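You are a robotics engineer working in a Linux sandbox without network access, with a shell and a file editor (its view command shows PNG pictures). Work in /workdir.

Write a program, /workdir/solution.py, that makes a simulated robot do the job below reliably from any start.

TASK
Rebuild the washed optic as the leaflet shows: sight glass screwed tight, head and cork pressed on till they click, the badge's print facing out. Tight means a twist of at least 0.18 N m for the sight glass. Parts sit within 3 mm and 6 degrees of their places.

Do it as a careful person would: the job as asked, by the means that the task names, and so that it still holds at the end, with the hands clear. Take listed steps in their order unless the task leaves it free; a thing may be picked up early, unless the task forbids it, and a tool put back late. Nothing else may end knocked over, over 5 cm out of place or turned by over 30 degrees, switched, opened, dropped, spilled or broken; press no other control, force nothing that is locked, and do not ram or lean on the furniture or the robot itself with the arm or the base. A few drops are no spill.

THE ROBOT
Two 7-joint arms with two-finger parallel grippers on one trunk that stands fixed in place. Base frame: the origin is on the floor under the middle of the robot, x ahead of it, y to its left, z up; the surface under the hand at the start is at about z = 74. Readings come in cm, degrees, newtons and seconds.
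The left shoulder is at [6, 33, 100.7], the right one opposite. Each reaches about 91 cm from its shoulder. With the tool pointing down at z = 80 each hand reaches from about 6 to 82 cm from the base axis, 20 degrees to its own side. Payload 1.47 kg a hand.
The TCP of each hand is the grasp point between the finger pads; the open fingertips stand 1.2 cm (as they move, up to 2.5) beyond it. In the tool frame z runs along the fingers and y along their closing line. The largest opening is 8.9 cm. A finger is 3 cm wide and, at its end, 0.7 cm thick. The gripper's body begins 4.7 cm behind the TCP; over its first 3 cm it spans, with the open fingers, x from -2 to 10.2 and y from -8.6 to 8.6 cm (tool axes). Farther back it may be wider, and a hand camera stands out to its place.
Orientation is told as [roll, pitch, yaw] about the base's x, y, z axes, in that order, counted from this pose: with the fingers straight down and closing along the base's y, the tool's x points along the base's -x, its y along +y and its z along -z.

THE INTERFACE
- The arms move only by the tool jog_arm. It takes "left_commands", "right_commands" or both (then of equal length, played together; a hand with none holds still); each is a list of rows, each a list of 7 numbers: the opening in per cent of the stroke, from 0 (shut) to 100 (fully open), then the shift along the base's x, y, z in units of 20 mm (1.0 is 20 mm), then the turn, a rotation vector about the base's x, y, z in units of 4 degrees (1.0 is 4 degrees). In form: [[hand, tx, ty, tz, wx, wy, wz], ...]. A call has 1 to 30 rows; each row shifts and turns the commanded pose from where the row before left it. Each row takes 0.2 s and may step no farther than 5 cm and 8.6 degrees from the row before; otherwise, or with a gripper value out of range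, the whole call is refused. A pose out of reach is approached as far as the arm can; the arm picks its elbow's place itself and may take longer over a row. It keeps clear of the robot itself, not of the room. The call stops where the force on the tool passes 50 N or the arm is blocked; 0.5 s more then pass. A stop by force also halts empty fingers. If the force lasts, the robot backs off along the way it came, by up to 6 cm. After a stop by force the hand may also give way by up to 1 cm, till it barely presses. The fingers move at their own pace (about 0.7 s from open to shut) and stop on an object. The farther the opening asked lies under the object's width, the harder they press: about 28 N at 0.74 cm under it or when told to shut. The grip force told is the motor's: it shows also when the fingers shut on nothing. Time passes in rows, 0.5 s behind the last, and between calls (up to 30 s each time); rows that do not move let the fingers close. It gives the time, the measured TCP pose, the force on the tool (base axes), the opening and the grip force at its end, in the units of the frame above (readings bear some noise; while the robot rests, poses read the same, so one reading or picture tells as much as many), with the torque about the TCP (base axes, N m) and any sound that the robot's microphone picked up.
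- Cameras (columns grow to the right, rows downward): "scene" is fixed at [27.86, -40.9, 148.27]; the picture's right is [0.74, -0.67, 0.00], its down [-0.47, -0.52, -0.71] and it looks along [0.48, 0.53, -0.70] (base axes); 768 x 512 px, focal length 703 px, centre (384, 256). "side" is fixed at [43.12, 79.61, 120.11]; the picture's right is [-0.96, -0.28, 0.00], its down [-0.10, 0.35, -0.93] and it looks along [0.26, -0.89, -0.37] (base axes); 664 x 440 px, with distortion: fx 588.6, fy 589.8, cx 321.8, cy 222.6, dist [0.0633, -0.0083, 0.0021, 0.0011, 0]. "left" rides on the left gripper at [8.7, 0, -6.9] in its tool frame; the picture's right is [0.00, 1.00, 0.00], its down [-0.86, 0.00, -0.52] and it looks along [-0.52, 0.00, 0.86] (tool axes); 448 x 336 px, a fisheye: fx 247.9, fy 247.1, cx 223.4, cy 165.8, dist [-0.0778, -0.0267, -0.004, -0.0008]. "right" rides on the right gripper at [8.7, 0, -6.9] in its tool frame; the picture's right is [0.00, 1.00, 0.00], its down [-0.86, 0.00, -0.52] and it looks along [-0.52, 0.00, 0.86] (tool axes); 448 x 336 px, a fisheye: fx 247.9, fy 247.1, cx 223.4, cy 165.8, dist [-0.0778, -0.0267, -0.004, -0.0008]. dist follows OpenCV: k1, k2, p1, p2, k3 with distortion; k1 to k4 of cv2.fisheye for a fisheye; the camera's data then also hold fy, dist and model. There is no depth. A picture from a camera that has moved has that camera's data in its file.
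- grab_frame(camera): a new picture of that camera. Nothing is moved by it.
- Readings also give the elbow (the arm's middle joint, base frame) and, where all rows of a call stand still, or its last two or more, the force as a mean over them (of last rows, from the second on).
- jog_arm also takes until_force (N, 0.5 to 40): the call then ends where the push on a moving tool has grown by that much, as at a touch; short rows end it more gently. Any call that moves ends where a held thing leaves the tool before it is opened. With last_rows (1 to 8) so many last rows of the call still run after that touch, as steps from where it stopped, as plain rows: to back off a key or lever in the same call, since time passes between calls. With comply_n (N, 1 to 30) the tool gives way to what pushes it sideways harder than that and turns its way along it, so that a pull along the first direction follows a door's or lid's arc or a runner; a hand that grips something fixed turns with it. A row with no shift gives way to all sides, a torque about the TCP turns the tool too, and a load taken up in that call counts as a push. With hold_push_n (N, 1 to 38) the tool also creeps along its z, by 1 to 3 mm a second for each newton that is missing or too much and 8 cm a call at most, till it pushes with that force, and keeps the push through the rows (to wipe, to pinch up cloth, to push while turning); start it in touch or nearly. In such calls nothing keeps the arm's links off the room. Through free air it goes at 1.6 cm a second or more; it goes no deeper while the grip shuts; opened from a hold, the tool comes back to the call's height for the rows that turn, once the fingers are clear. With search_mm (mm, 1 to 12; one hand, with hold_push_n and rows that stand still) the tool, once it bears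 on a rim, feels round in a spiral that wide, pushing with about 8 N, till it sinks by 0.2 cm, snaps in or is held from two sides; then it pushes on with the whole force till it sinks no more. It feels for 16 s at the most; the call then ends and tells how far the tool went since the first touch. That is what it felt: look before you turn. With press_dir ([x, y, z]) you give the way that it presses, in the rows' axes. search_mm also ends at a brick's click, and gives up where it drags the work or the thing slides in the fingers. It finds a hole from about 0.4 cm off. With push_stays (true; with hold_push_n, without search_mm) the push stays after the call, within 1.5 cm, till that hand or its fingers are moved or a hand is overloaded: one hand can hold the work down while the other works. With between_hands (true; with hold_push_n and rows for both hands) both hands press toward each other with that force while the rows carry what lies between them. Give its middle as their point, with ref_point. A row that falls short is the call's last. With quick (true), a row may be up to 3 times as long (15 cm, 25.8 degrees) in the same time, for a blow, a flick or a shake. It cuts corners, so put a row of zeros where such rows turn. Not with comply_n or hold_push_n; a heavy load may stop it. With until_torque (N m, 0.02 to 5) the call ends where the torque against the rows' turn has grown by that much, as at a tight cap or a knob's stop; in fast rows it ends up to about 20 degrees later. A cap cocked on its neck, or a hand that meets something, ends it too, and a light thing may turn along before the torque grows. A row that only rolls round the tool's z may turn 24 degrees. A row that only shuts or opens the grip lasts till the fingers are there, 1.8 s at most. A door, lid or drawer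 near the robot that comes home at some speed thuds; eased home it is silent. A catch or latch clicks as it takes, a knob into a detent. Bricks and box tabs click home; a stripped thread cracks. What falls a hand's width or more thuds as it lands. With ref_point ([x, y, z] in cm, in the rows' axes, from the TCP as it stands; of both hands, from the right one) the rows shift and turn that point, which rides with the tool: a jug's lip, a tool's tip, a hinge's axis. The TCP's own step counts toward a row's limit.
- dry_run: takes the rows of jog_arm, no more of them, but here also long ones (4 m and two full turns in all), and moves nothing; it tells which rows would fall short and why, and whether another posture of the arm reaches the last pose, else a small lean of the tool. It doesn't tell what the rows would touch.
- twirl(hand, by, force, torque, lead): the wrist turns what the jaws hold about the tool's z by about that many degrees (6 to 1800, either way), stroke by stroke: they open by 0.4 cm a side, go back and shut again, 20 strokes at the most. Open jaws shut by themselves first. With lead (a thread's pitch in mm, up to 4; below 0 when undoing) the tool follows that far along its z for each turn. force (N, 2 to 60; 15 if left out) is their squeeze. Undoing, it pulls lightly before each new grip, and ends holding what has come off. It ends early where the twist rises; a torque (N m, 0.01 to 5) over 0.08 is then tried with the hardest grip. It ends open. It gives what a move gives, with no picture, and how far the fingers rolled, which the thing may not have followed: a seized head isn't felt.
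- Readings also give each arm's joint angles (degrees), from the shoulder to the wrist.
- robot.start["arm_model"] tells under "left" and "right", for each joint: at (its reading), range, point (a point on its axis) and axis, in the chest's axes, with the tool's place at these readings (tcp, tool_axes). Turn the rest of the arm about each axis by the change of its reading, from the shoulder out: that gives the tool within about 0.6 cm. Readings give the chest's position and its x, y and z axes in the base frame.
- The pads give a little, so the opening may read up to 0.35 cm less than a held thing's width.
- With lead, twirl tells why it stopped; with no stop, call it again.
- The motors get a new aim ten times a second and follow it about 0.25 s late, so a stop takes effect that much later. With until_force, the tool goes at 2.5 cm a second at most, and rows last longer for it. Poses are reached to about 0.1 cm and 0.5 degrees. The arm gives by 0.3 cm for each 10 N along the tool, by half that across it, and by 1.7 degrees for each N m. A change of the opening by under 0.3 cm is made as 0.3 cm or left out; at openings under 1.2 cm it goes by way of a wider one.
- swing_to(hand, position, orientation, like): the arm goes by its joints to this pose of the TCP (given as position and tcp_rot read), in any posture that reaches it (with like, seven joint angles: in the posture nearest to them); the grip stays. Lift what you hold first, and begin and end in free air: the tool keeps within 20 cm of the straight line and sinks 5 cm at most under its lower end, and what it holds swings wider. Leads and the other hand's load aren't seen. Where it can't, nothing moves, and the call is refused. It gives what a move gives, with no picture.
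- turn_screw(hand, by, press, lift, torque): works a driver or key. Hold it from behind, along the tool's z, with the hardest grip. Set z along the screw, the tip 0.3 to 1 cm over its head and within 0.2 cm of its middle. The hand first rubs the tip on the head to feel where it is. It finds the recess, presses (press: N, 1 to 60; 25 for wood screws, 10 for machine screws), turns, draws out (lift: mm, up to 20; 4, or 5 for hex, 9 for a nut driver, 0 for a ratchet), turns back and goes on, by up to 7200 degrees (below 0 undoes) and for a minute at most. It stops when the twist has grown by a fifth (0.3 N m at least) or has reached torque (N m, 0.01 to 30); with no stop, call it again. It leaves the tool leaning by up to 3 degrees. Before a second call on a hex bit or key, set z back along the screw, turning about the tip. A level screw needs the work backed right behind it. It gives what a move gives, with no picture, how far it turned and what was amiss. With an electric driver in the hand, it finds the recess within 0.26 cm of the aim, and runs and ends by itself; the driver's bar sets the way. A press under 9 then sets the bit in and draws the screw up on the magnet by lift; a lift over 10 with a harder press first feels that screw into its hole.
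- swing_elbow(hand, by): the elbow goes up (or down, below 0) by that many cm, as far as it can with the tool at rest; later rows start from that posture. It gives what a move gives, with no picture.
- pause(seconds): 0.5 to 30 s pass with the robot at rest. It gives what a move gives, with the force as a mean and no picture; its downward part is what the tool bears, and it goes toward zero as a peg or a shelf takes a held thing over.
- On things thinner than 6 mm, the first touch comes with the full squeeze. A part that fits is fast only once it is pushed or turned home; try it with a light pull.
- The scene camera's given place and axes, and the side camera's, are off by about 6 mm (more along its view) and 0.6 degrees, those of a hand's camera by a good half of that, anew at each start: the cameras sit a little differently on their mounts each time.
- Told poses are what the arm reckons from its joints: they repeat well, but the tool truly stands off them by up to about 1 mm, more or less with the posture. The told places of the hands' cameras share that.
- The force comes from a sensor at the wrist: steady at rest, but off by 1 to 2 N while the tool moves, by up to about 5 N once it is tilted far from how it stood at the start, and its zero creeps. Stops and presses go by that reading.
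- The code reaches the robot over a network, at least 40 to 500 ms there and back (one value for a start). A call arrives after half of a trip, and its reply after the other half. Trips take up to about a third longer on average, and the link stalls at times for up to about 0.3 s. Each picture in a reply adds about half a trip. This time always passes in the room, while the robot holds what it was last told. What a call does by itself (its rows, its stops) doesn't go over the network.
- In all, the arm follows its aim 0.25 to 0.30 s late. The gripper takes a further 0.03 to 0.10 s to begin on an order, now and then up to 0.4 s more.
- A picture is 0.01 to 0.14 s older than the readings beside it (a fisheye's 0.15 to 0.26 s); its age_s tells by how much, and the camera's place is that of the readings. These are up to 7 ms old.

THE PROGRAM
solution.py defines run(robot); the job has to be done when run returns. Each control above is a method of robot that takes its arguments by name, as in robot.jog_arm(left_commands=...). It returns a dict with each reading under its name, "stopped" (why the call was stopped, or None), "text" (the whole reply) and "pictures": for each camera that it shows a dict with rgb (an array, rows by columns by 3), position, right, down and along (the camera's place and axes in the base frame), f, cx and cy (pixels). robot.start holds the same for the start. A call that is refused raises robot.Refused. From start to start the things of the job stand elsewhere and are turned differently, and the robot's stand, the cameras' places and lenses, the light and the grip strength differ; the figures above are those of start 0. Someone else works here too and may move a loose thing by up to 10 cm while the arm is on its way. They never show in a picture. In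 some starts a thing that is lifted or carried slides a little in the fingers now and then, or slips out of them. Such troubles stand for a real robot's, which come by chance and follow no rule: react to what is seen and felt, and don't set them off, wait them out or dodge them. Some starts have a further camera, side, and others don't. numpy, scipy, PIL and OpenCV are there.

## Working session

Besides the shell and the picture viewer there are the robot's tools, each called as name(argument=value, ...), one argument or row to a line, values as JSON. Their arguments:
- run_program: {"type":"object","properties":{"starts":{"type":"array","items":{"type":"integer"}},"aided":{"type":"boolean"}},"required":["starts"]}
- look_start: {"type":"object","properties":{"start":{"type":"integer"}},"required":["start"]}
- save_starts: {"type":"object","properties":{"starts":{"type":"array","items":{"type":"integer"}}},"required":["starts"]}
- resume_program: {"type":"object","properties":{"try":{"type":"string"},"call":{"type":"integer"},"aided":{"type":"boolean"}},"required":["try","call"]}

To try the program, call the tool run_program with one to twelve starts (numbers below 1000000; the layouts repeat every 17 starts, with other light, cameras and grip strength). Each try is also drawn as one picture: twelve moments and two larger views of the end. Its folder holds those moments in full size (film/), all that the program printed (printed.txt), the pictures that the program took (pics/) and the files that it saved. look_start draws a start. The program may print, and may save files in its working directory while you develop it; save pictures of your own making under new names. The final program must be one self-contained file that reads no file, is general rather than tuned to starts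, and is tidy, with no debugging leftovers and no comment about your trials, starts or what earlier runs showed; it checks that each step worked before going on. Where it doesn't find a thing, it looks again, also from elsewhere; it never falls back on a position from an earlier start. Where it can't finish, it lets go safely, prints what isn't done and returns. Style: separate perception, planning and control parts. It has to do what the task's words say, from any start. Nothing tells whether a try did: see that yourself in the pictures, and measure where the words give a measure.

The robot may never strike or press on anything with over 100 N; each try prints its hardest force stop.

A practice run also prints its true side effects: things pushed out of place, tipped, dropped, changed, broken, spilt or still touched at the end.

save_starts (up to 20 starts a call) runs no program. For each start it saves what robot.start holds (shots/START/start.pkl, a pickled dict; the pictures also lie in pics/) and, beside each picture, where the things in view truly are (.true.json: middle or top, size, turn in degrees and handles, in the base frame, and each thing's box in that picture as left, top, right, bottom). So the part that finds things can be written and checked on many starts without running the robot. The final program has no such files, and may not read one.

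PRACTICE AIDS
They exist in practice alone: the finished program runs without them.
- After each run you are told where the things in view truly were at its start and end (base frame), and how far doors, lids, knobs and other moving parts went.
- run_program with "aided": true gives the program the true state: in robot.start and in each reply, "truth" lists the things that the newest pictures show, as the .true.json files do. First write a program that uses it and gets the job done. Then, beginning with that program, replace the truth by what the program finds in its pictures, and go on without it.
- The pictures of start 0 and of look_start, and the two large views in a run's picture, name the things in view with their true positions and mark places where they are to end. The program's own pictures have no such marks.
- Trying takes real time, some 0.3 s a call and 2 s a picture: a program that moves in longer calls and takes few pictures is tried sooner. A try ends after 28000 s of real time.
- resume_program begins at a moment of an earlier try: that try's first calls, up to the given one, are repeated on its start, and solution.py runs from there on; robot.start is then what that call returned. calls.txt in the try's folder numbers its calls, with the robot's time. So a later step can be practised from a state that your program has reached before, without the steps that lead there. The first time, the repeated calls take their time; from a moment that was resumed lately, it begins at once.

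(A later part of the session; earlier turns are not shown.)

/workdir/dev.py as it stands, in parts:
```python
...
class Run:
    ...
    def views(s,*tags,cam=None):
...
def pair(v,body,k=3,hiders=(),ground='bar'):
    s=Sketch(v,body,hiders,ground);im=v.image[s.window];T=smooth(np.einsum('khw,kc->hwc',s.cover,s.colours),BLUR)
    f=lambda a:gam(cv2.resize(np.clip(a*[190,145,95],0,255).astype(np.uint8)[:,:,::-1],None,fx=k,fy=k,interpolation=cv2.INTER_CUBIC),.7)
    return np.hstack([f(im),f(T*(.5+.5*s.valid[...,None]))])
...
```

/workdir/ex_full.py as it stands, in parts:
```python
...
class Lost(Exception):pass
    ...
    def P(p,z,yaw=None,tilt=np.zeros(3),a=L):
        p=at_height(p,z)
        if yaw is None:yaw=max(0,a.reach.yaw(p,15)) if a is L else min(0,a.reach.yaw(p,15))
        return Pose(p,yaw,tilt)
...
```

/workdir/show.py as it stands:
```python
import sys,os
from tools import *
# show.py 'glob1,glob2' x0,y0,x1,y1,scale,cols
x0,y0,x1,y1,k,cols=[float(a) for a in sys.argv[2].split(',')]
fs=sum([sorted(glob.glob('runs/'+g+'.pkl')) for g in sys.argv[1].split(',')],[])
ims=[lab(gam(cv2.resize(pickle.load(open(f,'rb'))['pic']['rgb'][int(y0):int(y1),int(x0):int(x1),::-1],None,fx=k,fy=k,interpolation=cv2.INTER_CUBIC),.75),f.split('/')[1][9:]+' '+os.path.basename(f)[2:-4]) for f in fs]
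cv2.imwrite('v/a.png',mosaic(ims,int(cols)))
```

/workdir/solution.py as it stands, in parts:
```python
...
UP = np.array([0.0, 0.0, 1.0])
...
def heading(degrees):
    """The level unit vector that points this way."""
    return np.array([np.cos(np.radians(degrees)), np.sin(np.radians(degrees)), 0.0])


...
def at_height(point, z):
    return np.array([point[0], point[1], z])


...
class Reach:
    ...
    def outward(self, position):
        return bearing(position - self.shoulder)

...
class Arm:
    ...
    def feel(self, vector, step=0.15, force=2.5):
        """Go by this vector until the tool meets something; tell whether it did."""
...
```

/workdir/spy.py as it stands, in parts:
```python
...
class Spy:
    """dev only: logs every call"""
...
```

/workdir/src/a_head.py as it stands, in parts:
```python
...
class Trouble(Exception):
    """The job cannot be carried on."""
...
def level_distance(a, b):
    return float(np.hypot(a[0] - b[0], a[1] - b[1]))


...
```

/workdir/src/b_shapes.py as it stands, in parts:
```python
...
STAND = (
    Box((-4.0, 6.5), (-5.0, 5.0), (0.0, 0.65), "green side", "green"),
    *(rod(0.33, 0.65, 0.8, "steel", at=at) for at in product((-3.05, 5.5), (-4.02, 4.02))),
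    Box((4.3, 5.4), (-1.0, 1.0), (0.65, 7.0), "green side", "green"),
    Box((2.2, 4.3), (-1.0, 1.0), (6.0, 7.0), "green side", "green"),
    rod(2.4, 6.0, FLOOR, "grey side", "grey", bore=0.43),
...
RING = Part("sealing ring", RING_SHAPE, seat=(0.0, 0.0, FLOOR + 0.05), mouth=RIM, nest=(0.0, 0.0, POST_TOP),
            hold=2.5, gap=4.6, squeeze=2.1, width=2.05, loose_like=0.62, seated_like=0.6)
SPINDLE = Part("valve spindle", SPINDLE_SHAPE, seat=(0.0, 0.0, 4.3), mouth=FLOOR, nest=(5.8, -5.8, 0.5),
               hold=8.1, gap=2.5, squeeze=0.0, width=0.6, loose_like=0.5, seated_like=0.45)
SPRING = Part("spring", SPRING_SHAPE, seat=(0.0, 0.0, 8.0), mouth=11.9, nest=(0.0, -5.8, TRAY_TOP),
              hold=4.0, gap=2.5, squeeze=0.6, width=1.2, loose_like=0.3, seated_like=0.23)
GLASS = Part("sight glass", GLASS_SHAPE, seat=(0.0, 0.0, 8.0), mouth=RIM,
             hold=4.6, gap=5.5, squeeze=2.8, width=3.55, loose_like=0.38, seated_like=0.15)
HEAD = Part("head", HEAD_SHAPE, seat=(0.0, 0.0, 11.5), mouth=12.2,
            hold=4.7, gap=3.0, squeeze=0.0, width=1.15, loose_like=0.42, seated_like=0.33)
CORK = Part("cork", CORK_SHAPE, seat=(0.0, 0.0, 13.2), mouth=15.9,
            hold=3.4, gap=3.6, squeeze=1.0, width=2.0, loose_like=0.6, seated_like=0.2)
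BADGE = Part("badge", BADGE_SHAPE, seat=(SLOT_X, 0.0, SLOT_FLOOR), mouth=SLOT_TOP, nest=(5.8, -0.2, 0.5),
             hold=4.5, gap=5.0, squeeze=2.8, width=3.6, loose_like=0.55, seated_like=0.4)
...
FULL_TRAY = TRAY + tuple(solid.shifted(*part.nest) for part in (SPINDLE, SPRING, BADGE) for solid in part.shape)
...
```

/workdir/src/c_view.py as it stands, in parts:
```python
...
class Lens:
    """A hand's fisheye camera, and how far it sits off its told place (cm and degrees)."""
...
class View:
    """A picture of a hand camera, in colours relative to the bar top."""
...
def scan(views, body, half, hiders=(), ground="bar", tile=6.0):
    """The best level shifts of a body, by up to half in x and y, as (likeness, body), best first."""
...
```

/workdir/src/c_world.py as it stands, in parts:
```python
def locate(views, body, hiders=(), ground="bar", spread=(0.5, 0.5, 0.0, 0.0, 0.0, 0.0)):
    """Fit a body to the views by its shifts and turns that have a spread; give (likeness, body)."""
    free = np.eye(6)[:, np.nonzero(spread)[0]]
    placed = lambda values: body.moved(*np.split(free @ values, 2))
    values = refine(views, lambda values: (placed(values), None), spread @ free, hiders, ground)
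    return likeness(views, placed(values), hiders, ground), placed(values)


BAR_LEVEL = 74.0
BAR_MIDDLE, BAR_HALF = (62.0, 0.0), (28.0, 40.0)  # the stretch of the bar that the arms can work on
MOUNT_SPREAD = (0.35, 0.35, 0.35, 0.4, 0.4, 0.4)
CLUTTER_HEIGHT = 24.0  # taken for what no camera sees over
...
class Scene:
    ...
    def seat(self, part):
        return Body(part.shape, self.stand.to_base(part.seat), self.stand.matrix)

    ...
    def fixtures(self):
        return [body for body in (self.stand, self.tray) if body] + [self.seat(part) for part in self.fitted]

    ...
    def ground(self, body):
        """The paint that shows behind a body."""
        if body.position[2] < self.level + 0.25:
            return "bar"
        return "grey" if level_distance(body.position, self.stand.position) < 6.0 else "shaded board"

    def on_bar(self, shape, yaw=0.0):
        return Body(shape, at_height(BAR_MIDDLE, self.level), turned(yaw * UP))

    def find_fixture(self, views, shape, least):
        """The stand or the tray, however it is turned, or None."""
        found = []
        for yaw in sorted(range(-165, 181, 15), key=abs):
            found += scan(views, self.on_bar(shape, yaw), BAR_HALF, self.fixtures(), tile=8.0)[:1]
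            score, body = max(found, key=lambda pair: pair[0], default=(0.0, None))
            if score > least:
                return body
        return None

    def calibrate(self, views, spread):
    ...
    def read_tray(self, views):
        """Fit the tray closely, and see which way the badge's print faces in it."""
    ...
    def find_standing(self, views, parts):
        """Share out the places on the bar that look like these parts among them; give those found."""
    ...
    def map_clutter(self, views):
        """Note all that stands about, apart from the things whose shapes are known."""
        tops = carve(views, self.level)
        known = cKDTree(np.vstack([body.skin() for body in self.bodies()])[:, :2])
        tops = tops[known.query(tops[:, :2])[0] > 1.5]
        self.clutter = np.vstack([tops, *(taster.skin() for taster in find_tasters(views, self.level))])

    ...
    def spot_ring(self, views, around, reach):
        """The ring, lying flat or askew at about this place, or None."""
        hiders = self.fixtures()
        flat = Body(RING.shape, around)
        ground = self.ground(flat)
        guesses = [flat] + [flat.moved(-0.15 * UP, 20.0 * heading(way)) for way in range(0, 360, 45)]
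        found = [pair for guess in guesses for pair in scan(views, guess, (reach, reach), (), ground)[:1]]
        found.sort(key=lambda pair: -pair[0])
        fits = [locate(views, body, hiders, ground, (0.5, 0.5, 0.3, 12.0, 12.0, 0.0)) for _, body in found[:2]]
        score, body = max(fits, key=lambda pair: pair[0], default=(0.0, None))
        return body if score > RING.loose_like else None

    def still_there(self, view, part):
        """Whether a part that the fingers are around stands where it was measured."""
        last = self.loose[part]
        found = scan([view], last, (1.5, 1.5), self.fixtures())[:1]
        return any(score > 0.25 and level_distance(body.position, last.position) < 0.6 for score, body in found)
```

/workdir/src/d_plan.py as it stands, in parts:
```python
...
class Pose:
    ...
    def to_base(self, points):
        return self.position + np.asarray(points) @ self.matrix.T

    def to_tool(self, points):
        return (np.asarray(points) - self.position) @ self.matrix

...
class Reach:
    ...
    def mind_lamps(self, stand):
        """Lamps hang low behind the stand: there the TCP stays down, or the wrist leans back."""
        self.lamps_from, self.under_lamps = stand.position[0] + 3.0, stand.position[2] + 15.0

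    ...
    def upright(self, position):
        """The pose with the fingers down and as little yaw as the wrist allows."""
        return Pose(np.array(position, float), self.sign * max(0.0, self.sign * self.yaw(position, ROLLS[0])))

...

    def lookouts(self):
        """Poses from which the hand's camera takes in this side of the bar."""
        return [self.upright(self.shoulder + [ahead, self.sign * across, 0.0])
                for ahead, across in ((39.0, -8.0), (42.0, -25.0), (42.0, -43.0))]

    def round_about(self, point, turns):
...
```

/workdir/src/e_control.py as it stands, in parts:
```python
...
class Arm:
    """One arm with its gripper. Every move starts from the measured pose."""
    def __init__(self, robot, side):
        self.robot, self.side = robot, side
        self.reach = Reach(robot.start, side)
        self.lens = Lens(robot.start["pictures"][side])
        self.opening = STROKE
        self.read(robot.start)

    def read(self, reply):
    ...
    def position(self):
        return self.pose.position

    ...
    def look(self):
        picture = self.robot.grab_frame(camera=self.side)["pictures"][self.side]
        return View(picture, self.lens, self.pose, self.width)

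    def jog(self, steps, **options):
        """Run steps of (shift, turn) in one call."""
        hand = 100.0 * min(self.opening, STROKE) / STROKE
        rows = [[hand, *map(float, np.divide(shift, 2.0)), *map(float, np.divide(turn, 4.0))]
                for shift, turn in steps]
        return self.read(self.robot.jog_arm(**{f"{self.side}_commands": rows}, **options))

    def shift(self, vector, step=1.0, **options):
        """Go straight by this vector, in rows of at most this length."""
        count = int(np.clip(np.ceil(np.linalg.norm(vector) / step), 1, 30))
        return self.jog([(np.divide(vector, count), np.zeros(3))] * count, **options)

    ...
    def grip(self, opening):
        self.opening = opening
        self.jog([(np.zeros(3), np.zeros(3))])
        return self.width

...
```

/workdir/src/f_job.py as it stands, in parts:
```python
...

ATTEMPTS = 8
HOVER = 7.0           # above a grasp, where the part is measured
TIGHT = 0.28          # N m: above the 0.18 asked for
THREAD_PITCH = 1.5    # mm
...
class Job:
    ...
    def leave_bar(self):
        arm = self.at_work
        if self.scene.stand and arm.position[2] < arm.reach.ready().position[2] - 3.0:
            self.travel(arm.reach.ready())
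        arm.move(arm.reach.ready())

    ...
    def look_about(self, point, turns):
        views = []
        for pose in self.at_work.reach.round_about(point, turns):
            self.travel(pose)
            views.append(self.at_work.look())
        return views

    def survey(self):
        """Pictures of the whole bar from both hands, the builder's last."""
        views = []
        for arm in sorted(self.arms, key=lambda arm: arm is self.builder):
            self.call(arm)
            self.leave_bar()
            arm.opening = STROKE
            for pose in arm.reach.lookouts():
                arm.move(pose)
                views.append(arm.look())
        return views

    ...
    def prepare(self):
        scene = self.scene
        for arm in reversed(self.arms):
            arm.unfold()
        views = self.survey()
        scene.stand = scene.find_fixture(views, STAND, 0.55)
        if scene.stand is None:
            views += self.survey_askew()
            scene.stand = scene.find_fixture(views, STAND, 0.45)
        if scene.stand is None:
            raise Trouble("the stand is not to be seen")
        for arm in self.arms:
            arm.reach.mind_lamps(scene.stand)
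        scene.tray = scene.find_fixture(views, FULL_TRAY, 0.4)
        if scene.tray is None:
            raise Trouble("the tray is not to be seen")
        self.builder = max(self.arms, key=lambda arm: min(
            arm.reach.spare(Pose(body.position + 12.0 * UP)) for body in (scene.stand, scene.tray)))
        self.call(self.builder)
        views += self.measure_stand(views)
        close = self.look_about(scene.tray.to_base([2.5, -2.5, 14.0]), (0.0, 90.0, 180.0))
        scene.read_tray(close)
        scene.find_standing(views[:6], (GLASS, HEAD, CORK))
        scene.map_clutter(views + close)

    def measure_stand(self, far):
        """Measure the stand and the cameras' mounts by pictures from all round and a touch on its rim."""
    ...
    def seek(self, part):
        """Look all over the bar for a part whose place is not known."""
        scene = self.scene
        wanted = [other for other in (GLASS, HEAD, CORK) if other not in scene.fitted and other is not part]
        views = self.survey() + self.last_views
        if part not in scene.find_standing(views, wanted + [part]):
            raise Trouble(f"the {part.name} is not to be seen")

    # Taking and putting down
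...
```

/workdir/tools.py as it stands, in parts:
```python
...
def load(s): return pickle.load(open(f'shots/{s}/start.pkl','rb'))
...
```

```bash
cd /workdir; python - <<'E'
s=open('src/c_world.py').read()
s=s.replace('''        return any(score > 0.25 and level_distance(body.position, last.position) < 0.6 for score, body in found)''','''        return any(level_distance(body.position, last.position) < 0.6 for _, body in found)''')
s=s.replace('''    def find_fixture(self, views, shape, least):
        """The stand or the tray, however it is turned, or None."""
        found = []
        for yaw in sorted(range(-165, 181, 15), key=abs):
            found += scan(views, self.on_bar(shape, yaw), BAR_HALF, self.fixtures(), tile=8.0)[:1]
            score, body = max(found, key=lambda pair: pair[0], default=(0.0, None))
            if score > least:
                return body
        return None
''','''    def find_fixture(self, views, shape, sure):
        """The stand or the tray, however it is turned, or None."""
        found = []
        for yaw in sorted(range(-165, 181, 15), key=abs):
            found += scan(views, self.on_bar(shape, yaw), BAR_HALF, self.fixtures(), tile=8.0)[:1]
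            if best_of(found, sure):
                break
        return best_of(found, 0.8 * sure)
''')
s=s.replace('''

BAR_LEVEL =''','''

def best_of(found, least):
    """The most likely body of these (likeness, body), if it is likely enough."""
    score, body = max(found, key=lambda pair: pair[0], default=(0.0, None))
    return body if score > least else None


BAR_LEVEL =''')
s=s.replace('''        fits = [locate(views, body, hiders, ground, (0.5, 0.5, 0.3, 12.0, 12.0, 0.0)) for _, body in found[:2]]
        score, body = max(fits, key=lambda pair: pair[0], default=(0.0, None))
        return body if score > RING.loose_like else None''','''        fits = [locate(views, body, hiders, ground, (0.5, 0.5, 0.3, 12.0, 12.0, 0.0)) for _, body in found[:2]]
        return best_of(fits, RING.loose_like)''')
open('src/c_world.py','w').write(s)
s=open('src/d_plan.py').read()
s=s.replace('''    def lookouts(self):
        """Poses from which the hand's camera takes in this side of the bar."""
        return [self.upright(self.shoulder + [ahead, self.sign * across, 0.0])
                for ahead, across in ((39.0, -8.0), (42.0, -25.0), (42.0, -43.0))]
''','''    def lookouts(self, turn):
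        """Poses from which the hand's camera takes in this side of the bar."""
        poses = [self.upright(self.shoulder + [ahead, self.sign * across, 0.0])
                 for ahead, across in ((39.0, -8.0), (42.0, -25.0), (42.0, -43.0))]
        return [replace(pose, yaw=pose.yaw + self.sign * turn) for pose in poses]
''')
open('src/d_plan.py','w').write(s)
s=open('src/f_job.py').read()
s=s.replace("def survey(self):","def survey(self, turn):").replace("lookouts()","lookouts(turn)")
i=s.index("        views = self.survey()\n        scene.stand");j=s.index("        self.builder = max(")
s=s[:i]+'''        far = []
        for turn in SURVEY_TURNS:
            far += self.survey(turn)
            scene.stand = scene.stand or scene.find_fixture(far, STAND, 0.6)
            scene.tray = scene.stand and scene.find_fixture(far, FULL_TRAY, 0.5)
            if scene.tray:
                break
        else:
            raise Trouble("the stand or the tray is not to be seen")
        for arm in self.arms:
            arm.reach.mind_lamps(scene.stand)
'''+s[j:]
s=s.replace('''        views += self.measure_stand(views)
        close = self.look_about(scene.tray.to_base([2.5, -2.5, 14.0]), (0.0, 90.0, 180.0))
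        scene.read_tray(close)
        scene.find_standing(views[:6], (GLASS, HEAD, CORK))
        scene.map_clutter(views + close)
''','''        of_stand = self.measure_stand(far)
        of_tray = self.look_about(scene.tray.to_base([2.5, -2.5, 14.0]), (0.0, 90.0, 180.0))
        scene.read_tray(of_tray)
        scene.find_standing(far, (GLASS, HEAD, CORK))
        scene.map_clutter(far + of_stand + of_tray)
''')
s=s.replace('''        views = self.survey() + self.last_views
        if part not in scene.find_standing(views, wanted + [part]):
            raise Trouble(f"the {part.name} is not to be seen")
''','''        for turn in SURVEY_TURNS:
            if part in scene.find_standing(self.survey(turn) + self.last_views, wanted + [part]):
                return
        raise Trouble(f"the {part.name} is not to be seen")
''')
s=s.replace("ATTEMPTS = 8\n","ATTEMPTS = 8\nSURVEY_TURNS = (0.0, 45.0)\n")
s=s.replace("if self.scene.stand and arm.position[2] <","if self.scene.tray and arm.position[2] <")
open('src/f_job.py','w').write(s)
E
cat > tail.py <<'E'

# ---- dev only
import pickle,traceback,builtins,time
np.set_printoptions(precision=2,suppress=True)
NM={RING:'sealing ring',SPINDLE:'valve spindle',SPRING:'coil spring',GLASS:'sight glass',HEAD:'optic head',CORK:'cork sleeve',BADGE:'measure badge'}
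HH={RING:.25,SPINDLE:3.8,SPRING:1.5,GLASS:2.1,HEAD:2.2,CORK:1.2,BADGE:1.7}
class D: n=0;T={};last={};tag='survey';rob=None;job=None;log=open('log.txt','w');stop=None;flags=[]
def note(*a):
    D.rob.note(*a);D.log.write(f'{D.rob.t:.0f} '+' '.join(map(str,a))+'\n');D.log.flush()
def print(*a): note('PRINT',*a);D.flags.append(' '.join(map(str,a)))
def _up(d):
    t=d.get('truth') or []
    if isinstance(t,dict):t=t['things']
    D.last={x['name']:x for x in t};D.T.update(D.last)
def _snap(self,tag):
    d=self.robot.grab_frame(camera=self.side);_up(d);p=d['pictures'][self.side]
    pickle.dump(dict(pic=p,p=self.position,R=self.pose.matrix,w=self.width,truth=d.get('truth'),tag=tag,cam=self.side,mount=self.lens.mount),open(f'l{D.n:03d}_{tag}.pkl','wb'));D.n+=1
    return p
def _look(self):
    import sys
    f=sys._getframe(1);names=[]
    while f and len(names)<3:names.append(f.f_code.co_name);f=f.f_back
    nm=[n for n in names if n not in('look_about','w')][0]
    return View(_snap(self,D.tag+'_'+nm),self.lens,self.pose,self.width)
Arm.look=_look
def err(part,body):
    t=D.T.get(NM[part])
    if t and body: return (body.to_base([0,0,HH[part]])-t['centre'],'tilt',t['tilt'],round(body.lean,1))
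    return (body and body.position,)
def wrap(cls,name,after=None,before=None):
    f=getattr(cls,name)
    def w(*a,**k):
        if before:before(*a,**k)
        r=f(*a,**k)
        if after:after(r,*a,**k)
        return r
    setattr(cls,name,w)
def inhand(arm,part,tag):
    if not D.T:return
    _snap(arm,D.tag+'_'+tag);t=D.last.get(NM[part])
    if not t:note('  inhand',tag,'not seen');return
    o=arm.pose.to_tool(t['centre'])-[0,0,part.hold-HH[part]];big=np.abs(o).max()>.35 and part is not RING and not np.linalg.norm(arm.pose.tilt)>3
    note('  inhand',tag,o,'tilt',t['tilt'],'w',arm.width,'SLID' if big else '')
    if big:D.flags.append(f'SLID {part.name} {o}')
def _fit(j,p,s):
    if D.stop is p: raise Trouble('dev stop')
    D.tag=p.name.split()[-1];note('STEP',p.name)
wrap(Job,'fit',before=_fit)
wrap(Scene,'spot',lambda r,s,v,p,reach:note('  spot',reach,*err(p,r),r and round(likeness(v,r,s.fixtures(),s.ground(r)),2)))
wrap(Scene,'spot_ring',lambda r,s,v,a,reach:note('  ring',reach,*err(RING,r),r and round(likeness(v,r,s.fixtures(),s.ground(r)),2)))
def _prep(r,j):
    s=j.scene;t=D.T.get('coil spring');C=np.array(t['centre'])-[2.2,12,3.7] if t else 0
    note('stand',s.stand.position,'err',s.stand.position-C,round(s.stand.yaw,2),'tray',round(s.tray.yaw,2),j.builder.side,'mount',j.builder.lens.mount)
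wrap(Job,'prepare',_prep)
wrap(Job,'take',lambda r,j,a,p:(note('  took',a.side,'yaw',round(r.yaw),'lean',round(np.linalg.norm(r.tilt))),inhand(a,p,'lift')))
wrap(Job,'over_seat',lambda r,j,p,ab:inhand(j.builder,p,'over'))
wrap(Aim,'blocked',lambda r,a,o:(note('  blocked',o),D.flags.append('tap')))
wrap(Job,'press',lambda r,j:note('  press',r,j.builder.position[2]))
wrap(Job,'touch_top',lambda r,j,o:note('  top',round(r,2)))
wrap(Arm,'twirl',lambda r,a,*x:note('  twirl',r,a.position[2],a.stopped))
def _seen(r,j,p):
    t=D.last.get(NM[p]);note('  seated',r,D.like,t and (np.array(t['centre'])-j.scene.seat(p).to_base([0,0,HH[p]]),t['tilt']))
wrap(Job,'seen_seated',_seen)
_lk=likeness
def likeness(*a,**k):
    r=_lk(*a,**k);D.like=round(r,2);return r
_run=run
def run(robot):
    D.rob=Spy(robot);_up(robot.start)
    try:_run(D.rob)
    except Exception as e: note(traceback.format_exc());D.flags.append(repr(e))
    builtins.print(f'{D.rob.t:.0f}s taps',D.flags.count('tap'),[f for f in D.flags if f!='tap'])
E
cat > mk.sh <<'E'
#!/bin/bash
# mk.sh dev [extra line] | final
cd /workdir
S="src/a_head.py src/b_solids.py src/b_shapes.py src/c_view.py src/c_world.py src/d_plan.py src/e_control.py src/f_job.py"
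if [ "$1" = final ]; then cat $S > solution.py; else cat $S spy.py tail.py > solution.py; echo "$2" >> solution.py; fi
python -m py_compile solution.py && wc -l solution.py
E
chmod +x mk.sh; ./mk.sh dev
```

```text
1506 solution.py
```

run_program(
  starts=[2],
  aided=true,
)

```text
start 2: the program ran to its end; ended at 558 s after 313 calls; force stops 0; side effects: measure cork is still touched; picture: runs/018_start2/film.png
truly, at the start (base frame, cm): sealing ring middle [59.3, 20.7, 77.2], turned 83.0 degrees; valve spindle middle [64.5, 15.0, 78.3], turned 90.0 degrees; coil spring middle [58.7, 15.0, 77.7], turned 90.0 degrees; measure badge middle [64.5, 20.6, 76.2], turned -90.0 degrees; sight glass middle [47.0, -1.8, 76.1], turned -75.0 degrees; optic head middle [59.3, -10.9, 76.2], turned -157.0 degrees; cork sleeve middle [58.6, -5.2, 75.2], turned 92.0 degrees; tasting glass middle [53.0, -25.5, 77.5], turned 90.0 degrees; tasting glass middle [61.8, -25.5, 77.5], turned 90.0 degrees; tasting glass middle [70.6, -25.5, 77.5], turned 90.0 degrees; red miniature middle [70.5, -34.0, 79.3], turned -90.0 degrees; thumb nut middle [57.0, 50.0, 91.2], turned -90.0 degrees
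truly, at the end (base frame, cm): sealing ring middle [56.5, 3.0, 81.8], turned -82.0 degrees; valve spindle middle [56.5, 3.0, 82.1], turned 90.0 degrees; coil spring middle [56.4, 3.0, 83.5], turned 90.0 degrees; measure badge middle [64.5, 20.6, 76.2], turned -90.0 degrees; sight glass middle [56.5, 3.0, 84.1], turned -95.0 degrees; optic head middle [56.6, 3.0, 87.8], turned -129.0 degrees; cork sleeve middle [26.0, 53.0, 105.8], turned 71.0 degrees; thumb nut middle [57.0, 50.0, 91.2], turned -90.0 degrees; thumb nut middle [57.0, 60.0, 91.2], turned -90.0 degrees; top cover middle [57.0, 55.0, 90.5], turned -90.0 degrees; steel barrel middle [57.0, 55.0, 83.7], turned -90.0 degrees; piston middle [57.0, 55.0, 87.6], turned -90.0 degrees; valve cage middle [57.0, 55.0, 78.7], turned -90.0 degrees; flight board middle [56.0, -50.0, 75.1], turned -90.0 degrees
558s taps 25 ['Once more: the head has been moved.', 'Once more: the head has been moved.', 'Stopped: the cork does not go in. Not fitted: cork, badge.']
```

```bash
cd /workdir; grep -v blocked runs/018_start2/log.txt | cut -c1-170; grep -A14 "inhand over" runs/018_start2/calls.log | tail -15 | cut -c1-200
```

```text
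103 stand [56.49  3.07 73.94] err [-0.01  0.07 -0.06] 0.07 tray 0.29 left mount [-0.45  0.03 -0.6   0.1   0.25  0.09]
103 STEP sealing ring
136   ring 3.0 [-0.02  0.07 -0.09] tilt 7 8.6 0.88
156   inhand over [-0.06 -0.1   0.1 ] tilt 8 w 2.08 
162   seated True 0.77 (array([ 0.01, -0.07,  0.06]), 0)
162 STEP valve spindle
164   spot 2.0 [-0.06  0.1   0.  ] tilt 0 0.0 0.85
170   took left yaw 0 lean 0
170   inhand lift [-0.04 -0.09  0.05] tilt 0 w 0.6 
176   inhand over [-0.04 -0.04 -0.02] tilt 0 w 0.6 
189   seated True 0.71 (array([ 0.01, -0.07,  0.06]), 0)
189 STEP spring
192   spot 2.0 [-0.03  0.01  0.  ] tilt 0 0.0 0.54
199   took left yaw 0 lean 0
199   inhand lift [ 0.06 -0.02 -0.01] tilt 0 w 1.2 
204   inhand over [ 0.06 -0.05  0.02] tilt 0 w 1.2 
217   seated True 0.45 (array([-0.09, -0.07,  0.06]), 0)
217 STEP sight glass
219   spot 2.0 [-0.04  0.03 -0.06] tilt 0 0.0 0.78
227   took left yaw 20 lean 0
227   inhand lift [ 0.03 -0.04 -0.17] tilt 0 w 3.56 
231   inhand over [-0.   -0.07 -0.14] tilt 0 w 3.56 
296   twirl False 86.68 None
321   twirl True 86.67 the twist at the wrist rose to the torque asked for
327   seated True 0.46 (array([ 0.01, -0.07,  0.06]), 0)
327 STEP head
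332   spot 2.0 [ 0.06  0.11 -0.06] tilt 0 0.0 0.78
336 PRINT Once more: the head has been moved.
339   spot 2.0 None None
339   spot 12.0 [ 0.07  0.06 -0.06] tilt 0 0.0 0.84
339 PRINT Once more: the head has been moved.
363   spot 2.0 [ 0.23  0.01 -0.06] tilt 0 0.0 0.72
369   took right yaw -26 lean 0
369   inhand lift [ 0.13  0.06 -0.15] tilt 0 w 1.16 
396   spot 2.0 [ 0.    0.18 -0.06] tilt 0 0.0 0.64
403   took left yaw 0 lean 0
403   inhand lift [-0.02 -0.08 -0.11] tilt 0 w 1.16 
408   inhand over [-0.01 -0.06 -0.17] tilt 0 w 1.16 
423   press True 90.07
431   top 0.1
434   seated True 0.61 (array([ 0.11, -0.07,  0.16]), 3)
434 STEP cork
438   spot 2.0 [ 0.12  0.1  -0.06] tilt 0 0.0 0.91
445   took left yaw 84 lean 0
445   inhand lift [ 0.09 -0.09 -0.21] tilt 0 w 2.04 
452   inhand over [-0.01  0.   -0.24] tilt 0 w 2.04 
551 PRINT Stopped: the cork does not go in. Not fitted: cork, badge.
#   inhand over [-0.01  0.   -0.24] tilt 0 w 2.04 
235 453s l jog_ 1r g1.00 d[0.1,-0.03,-0.32] t[0.0,0.0,0.0]  -> [56.57,3.04,93.72] [0.0,-0.1,-0.4] F[-0.7,0.2,-0.6] w2.04 g28.0 
236 455s l jog_ 25r g1.00 d[0.0,0.0,-2.88] t[0.0,0.0,0.0] {'until_force': 2.0} -> [56.66,3.08,92.89] [0.0,-0.1,-0.4] F[-0.4,0.5,1.7] w2.04 g27.9 ['stopped in row 10 (lef']
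#   blocked [ 0.17  0.01 -4.55]
237 456s l jog_ 2r g1.00 d[0.0,0.0,1.25] t[0.0,0.0,0.0]  -> [56.52,3.07,94.16] [0.0,-0.1,-0.4] F[-0.8,0.0,-1.1] w2.04 g28.0 
238 457s l jog_ 1r g1.00 d[-0.03,0.0,-0.42] t[0.0,0.0,0.0]  -> [56.57,3.07,93.73] [0.0,-0.1,-0.4] F[-0.8,-0.3,-0.5] w2.04 g27.9 
239 460s l jog_ 25r g1.00 d[0.0,0.0,-2.89] t[0.0,0.0,0.0] {'until_force': 2.0} -> [56.61,3.05,92.92] [0.0,-0.1,-0.4] F[0.1,-0.4,0.1] w2.04 g28.5 ['stopped in row 10 (lef']
#   blocked [ 0.12 -0.02 -4.52]
240 461s l jog_ 2r g1.00 d[0.0,0.0,1.22] t[0.0,0.0,0.0]  -> [56.56,3.09,94.16] [0.0,-0.1,-0.4] F[-0.5,-0.2,-0.5] w2.04 g27.7 
241 461s l jog_ 1r g1.00 d[-0.12,-0.02,-0.42] t[0.0,0.0,0.0]  -> [56.51,3.13,93.74] [0.0,-0.1,-0.4] F[-0.7,-0.1,-0.3] w2.04 g27.8 
242 464s l jog_ 25r g1.00 d[0.0,0.0,-2.9] t[0.0,0.0,0.0] {'until_force': 2.0} -> [56.51,3.1,93.06] [0.0,-0.1,-0.4] F[-0.2,-0.2,0.4] w2.04 g27.2 ['stopped in row 8 (left']
#   blocked [ 0.02  0.03 -4.38]
243 465s l jog_ 2r g1.00 d[0.0,0.0,1.08] t[0.0,0.0,0.0]  -> [56.38,3.14,94.06] [0.0,0.0,-0.4] F[-0.6,-0.2,-0.6] w2.04 g28.2 
244 465s l jog_ 1r g1.00 d[0.01,-0.12,-0.32] t[0.0,0.0,0.0]  -> [56.41,2.97,93.78] [0.0,-0.1,-0.4] F[-0.6,-0.1,-0.6] w2.04 g27.5 
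245 468s l jog_ 25r g1.00 d[0.0,0.0,-2.94] t[0.0,0.0,0.0] {'until_force': 2.0} -> [56.42,2.96,93.11] [0.0,-0.1,-0.4] F[-0.5,-0.4,-0.1] w2.04 g27.5 ['stopped in row 8 (left']
```

```bash
cd /workdir; grep blocked runs/018_start2/log.txt | awk '{print $3,$4,$5,$6}' | tr '\n' ' '; echo; grep -B22 "# *press" runs/018_start2/calls.log | cut -c1-150; python show.py '018_start2/l*head_seen*,018_start2/l*cork_over,018_start2/l*head_over,018_start2/l*head_take' 144,60,304,220,2,5
```

```text
[ 0.17 0.01 -4.55] [ 0.12 -0.02 -4.52] [ 0.02 0.03 -4.38] [-0.07 -0.11 -4.33]  [-0.09 0.07 -4.32]  [ 0.12 0.14 -4.44] [ 0.14 -0.14 -4.43] [-0.14 0.04 -4.32]  [-0.01 0.17 -4.34]  [-0.14 -0.12 -4.31]  [-0.01 -0.29 -4.3 ] [-0.26 0.02 -4.33]  [-0.22 0.14 -4.29]  [ 0.07 -0.08 -4.43] [ 0.09 0.19 -4.4 [ 0.33 -0.07 -4.42] [-0.25 -0.18 -4.29]  [ 0.19 -0.25 -4.31] [-0.09 0.31 -4.29]  [ 0.31 0.02 -4.46] [ 0.25 0.13 -4.45] [ 0.2 0.33 -4.28] [ 0.06 0.32 -4.29] [-0.23 0.18 -4.3 ] [-0.14 -0.31 -4.3 ] 
194 400s l jog_ 11r g3.00 d[-0.06,-0.04,-5.06] t[0.0,0.0,0.0] {'until_force': 4.0} -> [44.89,-11.8,78.6] [0.3,-0.1,0.0] F[-0.6,0.3,-0.2] w2.96 g0.1 
195 400s l grab {'camera': 'left'} ->  
196 402s l jog_ 1r g0.00 d[0.0,0.0,0.0] t[0.0,0.0,0.0]  -> [44.96,-11.78,78.59] [0.3,-0.1,0.0] F[-0.5,0.1,-0.3] w1.16 g27.9 
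197 403s l jog_ 5r g0.00 d[0.0,0.0,5.0] t[0.0,0.0,0.0]  -> [44.98,-11.83,83.59] [0.3,-0.1,0.0] F[-0.8,0.3,-0.9] w1.16 g28.2 
#   took left yaw 0 lean 0
198 403s l grab {'camera': 'left'} ->  
#   inhand lift [-0.02 -0.08 -0.11] tilt 0 w 1.16 
199 405s l jog_ 4r g0.00 d[0.0,0.0,9.25] t[0.0,0.0,0.0]  -> [44.88,-11.77,92.86] [0.2,0.0,0.0] F[-0.5,0.0,-1.1] w1.16 g28.1 
200 407s l jog_ 7r g0.00 d[11.61,14.84,-0.32] t[0.0,0.0,0.0]  -> [56.51,3.01,92.52] [0.2,0.0,0.0] F[-0.7,-0.6,-0.9] w1.16 g27.9 
201 408s l jog_ 1r g0.00 d[-0.02,0.06,-0.48] t[0.0,0.0,0.0]  -> [56.59,3.15,91.93] [0.2,0.0,0.0] F[-0.3,0.0,-0.6] w1.16 g28.0 
202 408s l grab {'camera': 'left'} ->  
#   inhand over [-0.01 -0.06 -0.17] tilt 0 w 1.16 
203 410s l jog_ 15r g0.00 d[0.0,0.0,-2.2] t[0.0,0.0,0.0] {'until_force': 2.5} -> [56.51,3.06,90.76] [0.2,0.0,0.0] F[-0.7,-0.5,-0.7] w1.16 g28.0 ['stop
204 412s l jog_ 4r g0.00 d[0.0,0.0,-0.4] t[0.0,0.0,0.0]  -> [56.52,3.07,90.69] [0.3,0.0,0.0] F[-2.2,0.7,3.9] w1.16 g27.7 
205 413s l jog_ 5r g0.00 d[-0.03,0.02,-0.4] t[0.0,0.0,0.0]  -> [56.51,3.05,90.6] [0.2,0.0,0.0] F[-4.0,1.0,8.5] w1.16 g27.2 
206 415s l jog_ 5r g0.00 d[-0.07,0.03,-0.4] t[0.0,0.0,0.0]  -> [56.5,3.05,90.55] [0.2,-0.3,0.0] F[-3.9,1.8,13.8] w1.16 g28.1 
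207 416s l jog_ 5r g0.00 d[-0.06,0.05,-0.4] t[0.0,0.0,0.0]  -> [56.51,3.06,90.45] [0.1,-0.5,0.0] F[-3.5,1.9,16.4] w1.16 g28.1 
208 418s l jog_ 5r g0.00 d[-0.06,0.05,-0.4] t[0.0,0.0,0.0]  -> [56.55,3.06,90.36] [-0.1,-0.7,0.0] F[-3.9,1.9,21.1] w1.16 g27.9 
209 420s l jog_ 5r g0.00 d[-0.06,0.05,-0.4] t[0.0,0.0,0.0]  -> [56.65,3.07,90.28] [-0.1,-1.0,0.0] F[-3.6,2.3,24.6] w1.16 g27.8 
210 421s l jog_ 5r g0.00 d[-0.06,0.06,-0.4] t[0.0,0.0,0.0]  -> [56.62,3.07,90.07] [-0.1,-1.2,0.1] F[-5.5,2.8,26.8] w1.16 g28.5 ['heard: snap']
211 422s l jog_ 2r g0.00 d[0.27,-0.2,1.38] t[0.0,0.0,0.0]  -> [56.63,3.07,90.07] [0.0,-0.8,0.0] F[-1.0,0.2,8.5] w1.16 g27.9 
212 423s l jog_ 1r g0.00 d[-0.01,0.01,0.46] t[0.0,0.0,0.0]  -> [56.64,3.07,90.07] [0.0,-0.7,0.0] F[2.3,-2.5,0.7] w1.16 g27.5 
#   press True 90.07
```

View /workdir/v/a.png

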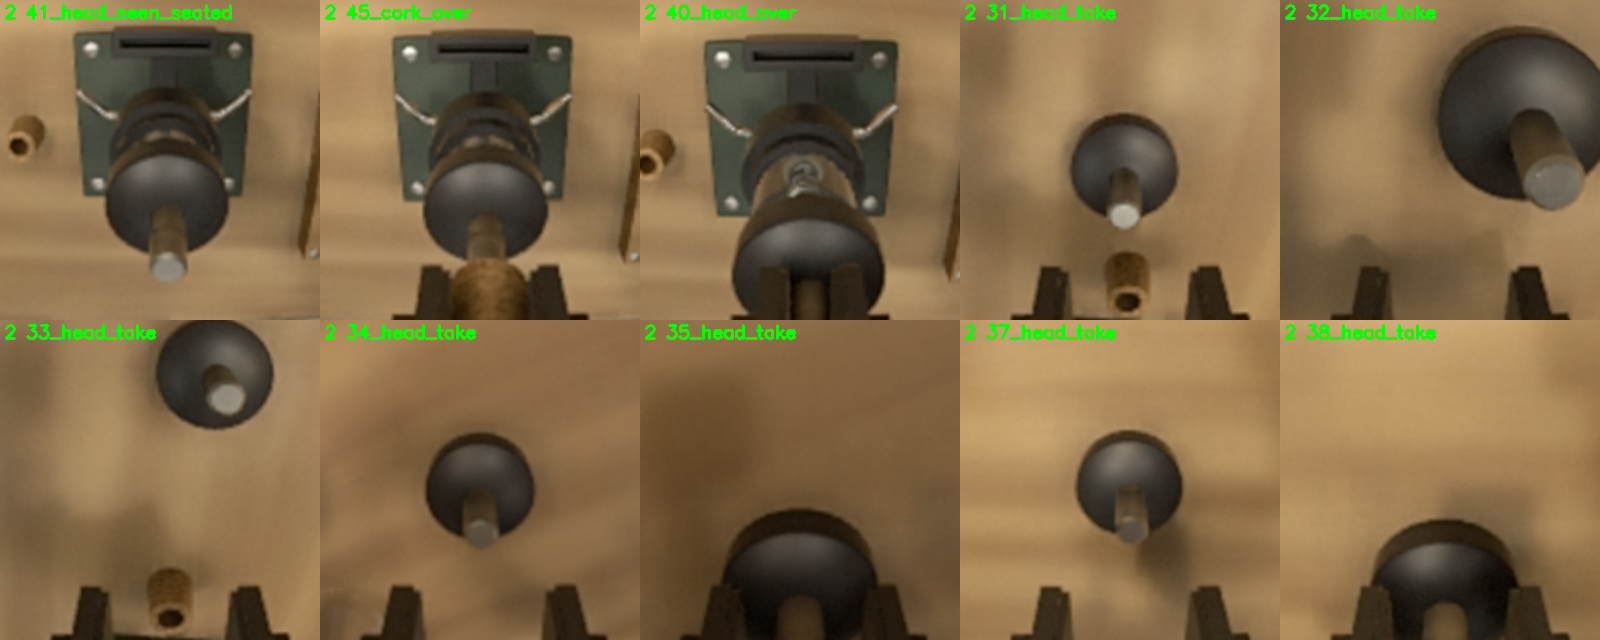

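```bash
cd /workdir; sed -n '203,206p' runs/018_start2/calls.txt | cut -c1-150; cat > x_press.py <<'E'

def run(robot):
    st=pickle.load(open('/workdir/shots/2/start.pkl','rb')) if 0 else None
    D.rob=Spy(robot);builtins.print([k for k in robot.start if not k.startswith(('left','right'))], list(robot.start.get('pictures',{})))
E
./mk.sh dev; cat x_press.py >> solution.py
```

```text
203 410.2 s jog_arm
204 411.7 s jog_arm
205 413.3 s jog_arm
206 414.9 s jog_arm
1506 solution.py
```

resume_program(
  try="runs/018_start2",
  call=203,
  aided=true,
)

```text
start 2: the program ran to its end; ended at 410 s after 0 calls; force stops 0; side effects: measure head is still touched; picture: runs/019_start2/film.png
truly, at the start (base frame, cm): sealing ring middle [59.3, 20.7, 77.2], turned 83.0 degrees; valve spindle middle [64.5, 15.0, 78.3], turned 90.0 degrees; coil spring middle [58.7, 15.0, 77.7], turned 90.0 degrees; measure badge middle [64.5, 20.6, 76.2], turned -90.0 degrees; sight glass middle [47.0, -1.8, 76.1], turned -75.0 degrees; optic head middle [59.3, -10.9, 76.2], turned -157.0 degrees; cork sleeve middle [58.6, -5.2, 75.2], turned 92.0 degrees; tasting glass middle [53.0, -25.5, 77.5], turned 90.0 degrees; tasting glass middle [61.8, -25.5, 77.5], turned 90.0 degrees; tasting glass middle [70.6, -25.5, 77.5], turned 90.0 degrees; red miniature middle [70.5, -34.0, 79.3], turned -90.0 degrees; thumb nut middle [57.0, 50.0, 91.2], turned -90.0 degrees
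truly, at the end (base frame, cm): sealing ring middle [56.5, 3.0, 81.8], turned -82.0 degrees; valve spindle middle [56.5, 3.0, 82.1], turned 90.0 degrees; coil spring middle [56.4, 3.0, 83.5], turned 90.0 degrees; measure badge middle [64.5, 20.6, 76.2], turned -90.0 degrees; sight glass middle [56.5, 3.0, 84.1], turned -95.0 degrees; optic head middle [56.5, 3.0, 88.4], turned -129.0 degrees; cork sleeve middle [58.6, -5.2, 75.2], turned 92.0 degrees; leaflet middle [84.2, 2.0, 87.3], turned -88.0 degrees; tasting glass middle [53.0, -25.5, 77.5], turned 90.0 degrees; tasting glass middle [61.8, -25.5, 77.5], turned 90.0 degrees; tasting glass middle [70.6, -25.5, 77.5], turned 90.0 degrees; scrap tray middle [71.5, 36.0, 75.3], turned -90.0 degrees; red miniature middle [70.5, -34.0, 79.3], turned -90.0 degrees; flight board middle [56.0, -50.0, 75.1], turned -90.0 degrees
['stopped', 'text', 'time_s', 'chest position', 'chest axes', 'stopped in row 10 (left hand)', 'truth', 'pictures', 'arm_model'] []
```

```bash
cd /workdir; python - <<'E'
s=open('src/e_control.py').read()
s=s.replace('''        self.lens = Lens(robot.start["pictures"][side])
''','''        self.lens = None
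''').replace('''        return View(picture, self.lens''','''        self.lens = self.lens or Lens(picture)
        return View(picture, self.lens''')
open('src/e_control.py','w').write(s)
s=open('tail.py').read()
s=s.replace("p=d['pictures'][self.side]\n","p=d['pictures'][self.side];self.lens=self.lens or Lens(p)\n")
open('tail.py','w').write(s)
E
cat > x_press.py <<'E'

def run(robot):
    D.rob=r=Spy(robot);a=Arm(r,'left');a.opening=0;P=builtins.print
    def tr():
        _snap(a,'x');t=D.last['optic head'];return t['centre'],t['tilt']
    P(tr())
    free=a.force;p0=a.pose;drift=-.07*heading(a.reach.outward(a.position));given=np.zeros(3)
    for k in range(12):
        f=at_height(a.force-free,0);drift=drift+.008*f;g=drift+.025*f;given+=g
        a.jog([((g-.4*UP)/4,(p0.tilt-a.pose.tilt)/4*TURN)]*4);P(g[:2],a.position,a.pose.tilt[:2],a.force-free,a.clicked)
        if a.clicked:break
    P(tr());back=-given*.85
    for _ in range(4):
        if a.force[2]-free[2]>2:
            a.shift(back+.05*(a.force[2]-free[2])*UP);back=at_height(.02*(a.force-free),0);P(a.position,a.pose.tilt[:2],a.force-free)
    a.grip(3);a.shift(4*UP);P(tr())
TURN=1
E
./mk.sh dev; cat x_press.py >> solution.py
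```

```text
1507 solution.py
```

resume_program(
  try="runs/018_start2",
  call=203,
  aided=true,
)

```text
start 2: the program ran to its end; ended at 425 s after 14 calls; force stops 0; side effects: none; picture: runs/020_start2/film.png
truly, at the start (base frame, cm): sealing ring middle [59.3, 20.7, 77.2], turned 83.0 degrees; valve spindle middle [64.5, 15.0, 78.3], turned 90.0 degrees; coil spring middle [58.7, 15.0, 77.7], turned 90.0 degrees; measure badge middle [64.5, 20.6, 76.2], turned -90.0 degrees; sight glass middle [47.0, -1.8, 76.1], turned -75.0 degrees; optic head middle [59.3, -10.9, 76.2], turned -157.0 degrees; cork sleeve middle [58.6, -5.2, 75.2], turned 92.0 degrees; tasting glass middle [53.0, -25.5, 77.5], turned 90.0 degrees; tasting glass middle [61.8, -25.5, 77.5], turned 90.0 degrees; tasting glass middle [70.6, -25.5, 77.5], turned 90.0 degrees; red miniature middle [70.5, -34.0, 79.3], turned -90.0 degrees; thumb nut middle [57.0, 50.0, 91.2], turned -90.0 degrees
truly, at the end (base frame, cm): sealing ring middle [56.5, 3.0, 81.8], turned -82.0 degrees; valve spindle middle [56.5, 3.0, 82.1], turned 90.0 degrees; coil spring middle [56.4, 3.0, 83.5], turned 90.0 degrees; measure badge middle [64.5, 20.6, 76.2], turned -90.0 degrees; sight glass middle [56.5, 3.0, 84.1], turned -95.0 degrees; optic head middle [56.5, 3.0, 87.7], turned -129.0 degrees; cork sleeve middle [58.6, -5.2, 75.2], turned 92.0 degrees; leaflet middle [84.2, 2.0, 87.3], turned -88.0 degrees; tasting glass middle [53.0, -25.5, 77.5], turned 90.0 degrees; tasting glass middle [61.8, -25.5, 77.5], turned 90.0 degrees; tasting glass middle [70.6, -25.5, 77.5], turned 90.0 degrees; scrap tray middle [71.5, 36.0, 75.3], turned -90.0 degrees; red miniature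 middle [70.5, -34.0, 79.3], turned -90.0 degrees; flight board middle [56.0, -50.0, 75.1], turned -90.0 degrees
([56.5, 3.0, 88.4], 0)
[-0.06  0.04] [56.49  3.1  90.69] [ 0.  -0.3] [ 0.5 -1.4  4. ] False
[-0.04 -0.01] [56.48  3.09 90.61] [ 0.  -0.3] [-1.2 -0.2  8.5] False
[-0.1   0.02] [56.49  3.07 90.56] [ 0.2 -0.2] [-2.   1.  13.7] False
[-0.13  0.06] [56.46  3.07 90.44] [ 0.2 -0.4] [-1.4  1.  16.6] False
[-0.13  0.06] [56.5   3.05 90.39] [0.4 0.1] [-0.8  1.6 20.6] False
[-0.12  0.09] [56.47  3.09 90.36] [-0.1 -0.3] [ 0.6  0.3 24. ] False
[-0.08  0.06] [56.49  3.09 90.  ] [-0.1 -0.4] [ 1.9 -0.1 25.6] True
([56.5, 3.0, 87.7], 0)
[56.53  3.07 89.99] [0.2 0.5] [-2.5  1.  10.5]
[56.53  3.08 89.99] [0.2 0.6] [ 3.5 -2.4  1.9]
([56.5, 3.0, 87.7], 0)
```

```bash
cd /workdir; cat > x_press.py <<'E'

def run(robot):
    D.rob=r=Spy(robot);a=Arm(r,'left');a.opening=1.0;P=builtins.print
    c=np.array([56.69,3.08,93.5])
    for force in (2,6):
        o=''
        for off in ((0,0),(.06,0),(-.06,0),(.12,0),(-.12,0),(0,.06),(0,-.06),(0,.12),(0,-.12),(-.18,0),(0,.18)):
            a.shift(c+[*off,0]-a.position);a.feel(-1.4*UP,.12,force);e=a.pose.to_base([0,0,3.4])-c;o+=f' [{e[0]:.2f},{e[1]:.2f}]:{a.position[2]:.2f}';a.shift((94-a.position[2])*UP)
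        P(force,o)
    for off in ((-.2,0),(0,.25),(.2,-.2)):
        a.shift(c+[*off,0]-a.position);a.feel(-1.4*UP,.12,2);t=r.t
        d=a.jog([(np.zeros(3),np.zeros(3))]*3,hold_push_n=6,search_mm=4);P(off,a.position,a.force,round(r.t-t),[l[:200] for l in d['text'].split('\n') if not l.startswith(('left','right','chest','time','truth'))])
        a.shift((94-a.position[2])*UP)
    _snap(a,'x');P(a.pose.to_tool(D.last['cork sleeve']['centre']),D.last['cork sleeve']['tilt'])
E
./mk.sh dev; cat x_press.py >> solution.py
```

```text
1507 solution.py
```

resume_program(
  try="runs/018_start2",
  call=235,
  aided=true,
)

```text
start 2: the program ran to its end; ended at 583 s after 79 calls; force stops 0; side effects: measure cork is still touched; picture: runs/021_start2/film.png
truly, at the start (base frame, cm): sealing ring middle [59.3, 20.7, 77.2], turned 83.0 degrees; valve spindle middle [64.5, 15.0, 78.3], turned 90.0 degrees; coil spring middle [58.7, 15.0, 77.7], turned 90.0 degrees; measure badge middle [64.5, 20.6, 76.2], turned -90.0 degrees; sight glass middle [47.0, -1.8, 76.1], turned -75.0 degrees; optic head middle [59.3, -10.9, 76.2], turned -157.0 degrees; cork sleeve middle [58.6, -5.2, 75.2], turned 92.0 degrees; tasting glass middle [53.0, -25.5, 77.5], turned 90.0 degrees; tasting glass middle [61.8, -25.5, 77.5], turned 90.0 degrees; tasting glass middle [70.6, -25.5, 77.5], turned 90.0 degrees; red miniature middle [70.5, -34.0, 79.3], turned -90.0 degrees; thumb nut middle [57.0, 50.0, 91.2], turned -90.0 degrees
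truly, at the end (base frame, cm): valve spindle middle [56.5, 3.0, 82.1], turned 90.0 degrees; coil spring middle [56.4, 3.0, 83.5], turned 90.0 degrees; measure badge middle [64.5, 20.6, 76.2], turned -90.0 degrees; sight glass middle [56.5, 3.0, 84.1], turned -95.0 degrees; optic head middle [56.5, 3.0, 87.7], turned -129.0 degrees; cork sleeve middle [56.6, 3.1, 92.1], turned 1.0 degrees; leaflet middle [84.2, 2.0, 87.3], turned -88.0 degrees; tasting glass middle [53.0, -25.5, 77.5], turned 90.0 degrees; tasting glass middle [61.8, -25.5, 77.5], turned 90.0 degrees; tasting glass middle [70.6, -25.5, 77.5], turned 90.0 degrees; scrap tray middle [71.5, 36.0, 75.3], turned -90.0 degrees; red miniature middle [70.5, -34.0, 79.3], turned -90.0 degrees; flight board middle [56.0, -50.0, 75.1], turned -90.0 degrees
2  [0.01,0.03]:92.06 [0.02,-0.04]:91.98 [-0.01,0.02]:92.54 [0.16,0.02]:93.04 [-0.02,0.02]:92.08 [-0.02,0.02]:92.00 [-0.01,-0.07]:92.95 [0.00,0.06]:92.94 [-0.00,-0.11]:92.97 [-0.09,-0.03]:92.94 [0.07,0.19]:93.02
6  [0.01,0.01]:92.11 [0.09,0.01]:92.90 [-0.02,0.01]:92.03 [0.13,-0.05]:92.90 [-0.07,0.04]:92.17 [0.03,0.04]:92.94 [0.03,-0.03]:92.97 [0.02,0.06]:92.93 [-0.00,-0.07]:93.04 [-0.11,0.09]:92.81 [-0.11,0.12]:92.10
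(-0.2, 0) [56.53  3.22 90.6 ] [-0.9 -0.2  0.7] 5 ['the left tool went since the first touch: [-0.03, 0.05, -1.13]', 'stopped in row 3 (left hand): it sank and bears again, or is held from two sides; the commanded pose is now the measured one']
(0, 0.25) [56.5   3.26 90.61] [-0.9  0.2  0.3] 7 ['the left tool went since the first touch: [-0.21, -0.03, -2.42]', 'stopped in row 3 (left hand): it sank and bears again, or is held from two sides; the commanded pose is now the measured one']
(0.2, -0.2) [56.52  3.24 92.01] [-0.9 -0.7  0. ] 11 ['the left tool went since the first touch: [-0.44, 0.38, -1.13]', 'stopped in row 3 (left hand): it sank and bears again, or is held from two sides; the commanded pose is now the measured one']
[-0.01 -0.01  1.94] 8
```

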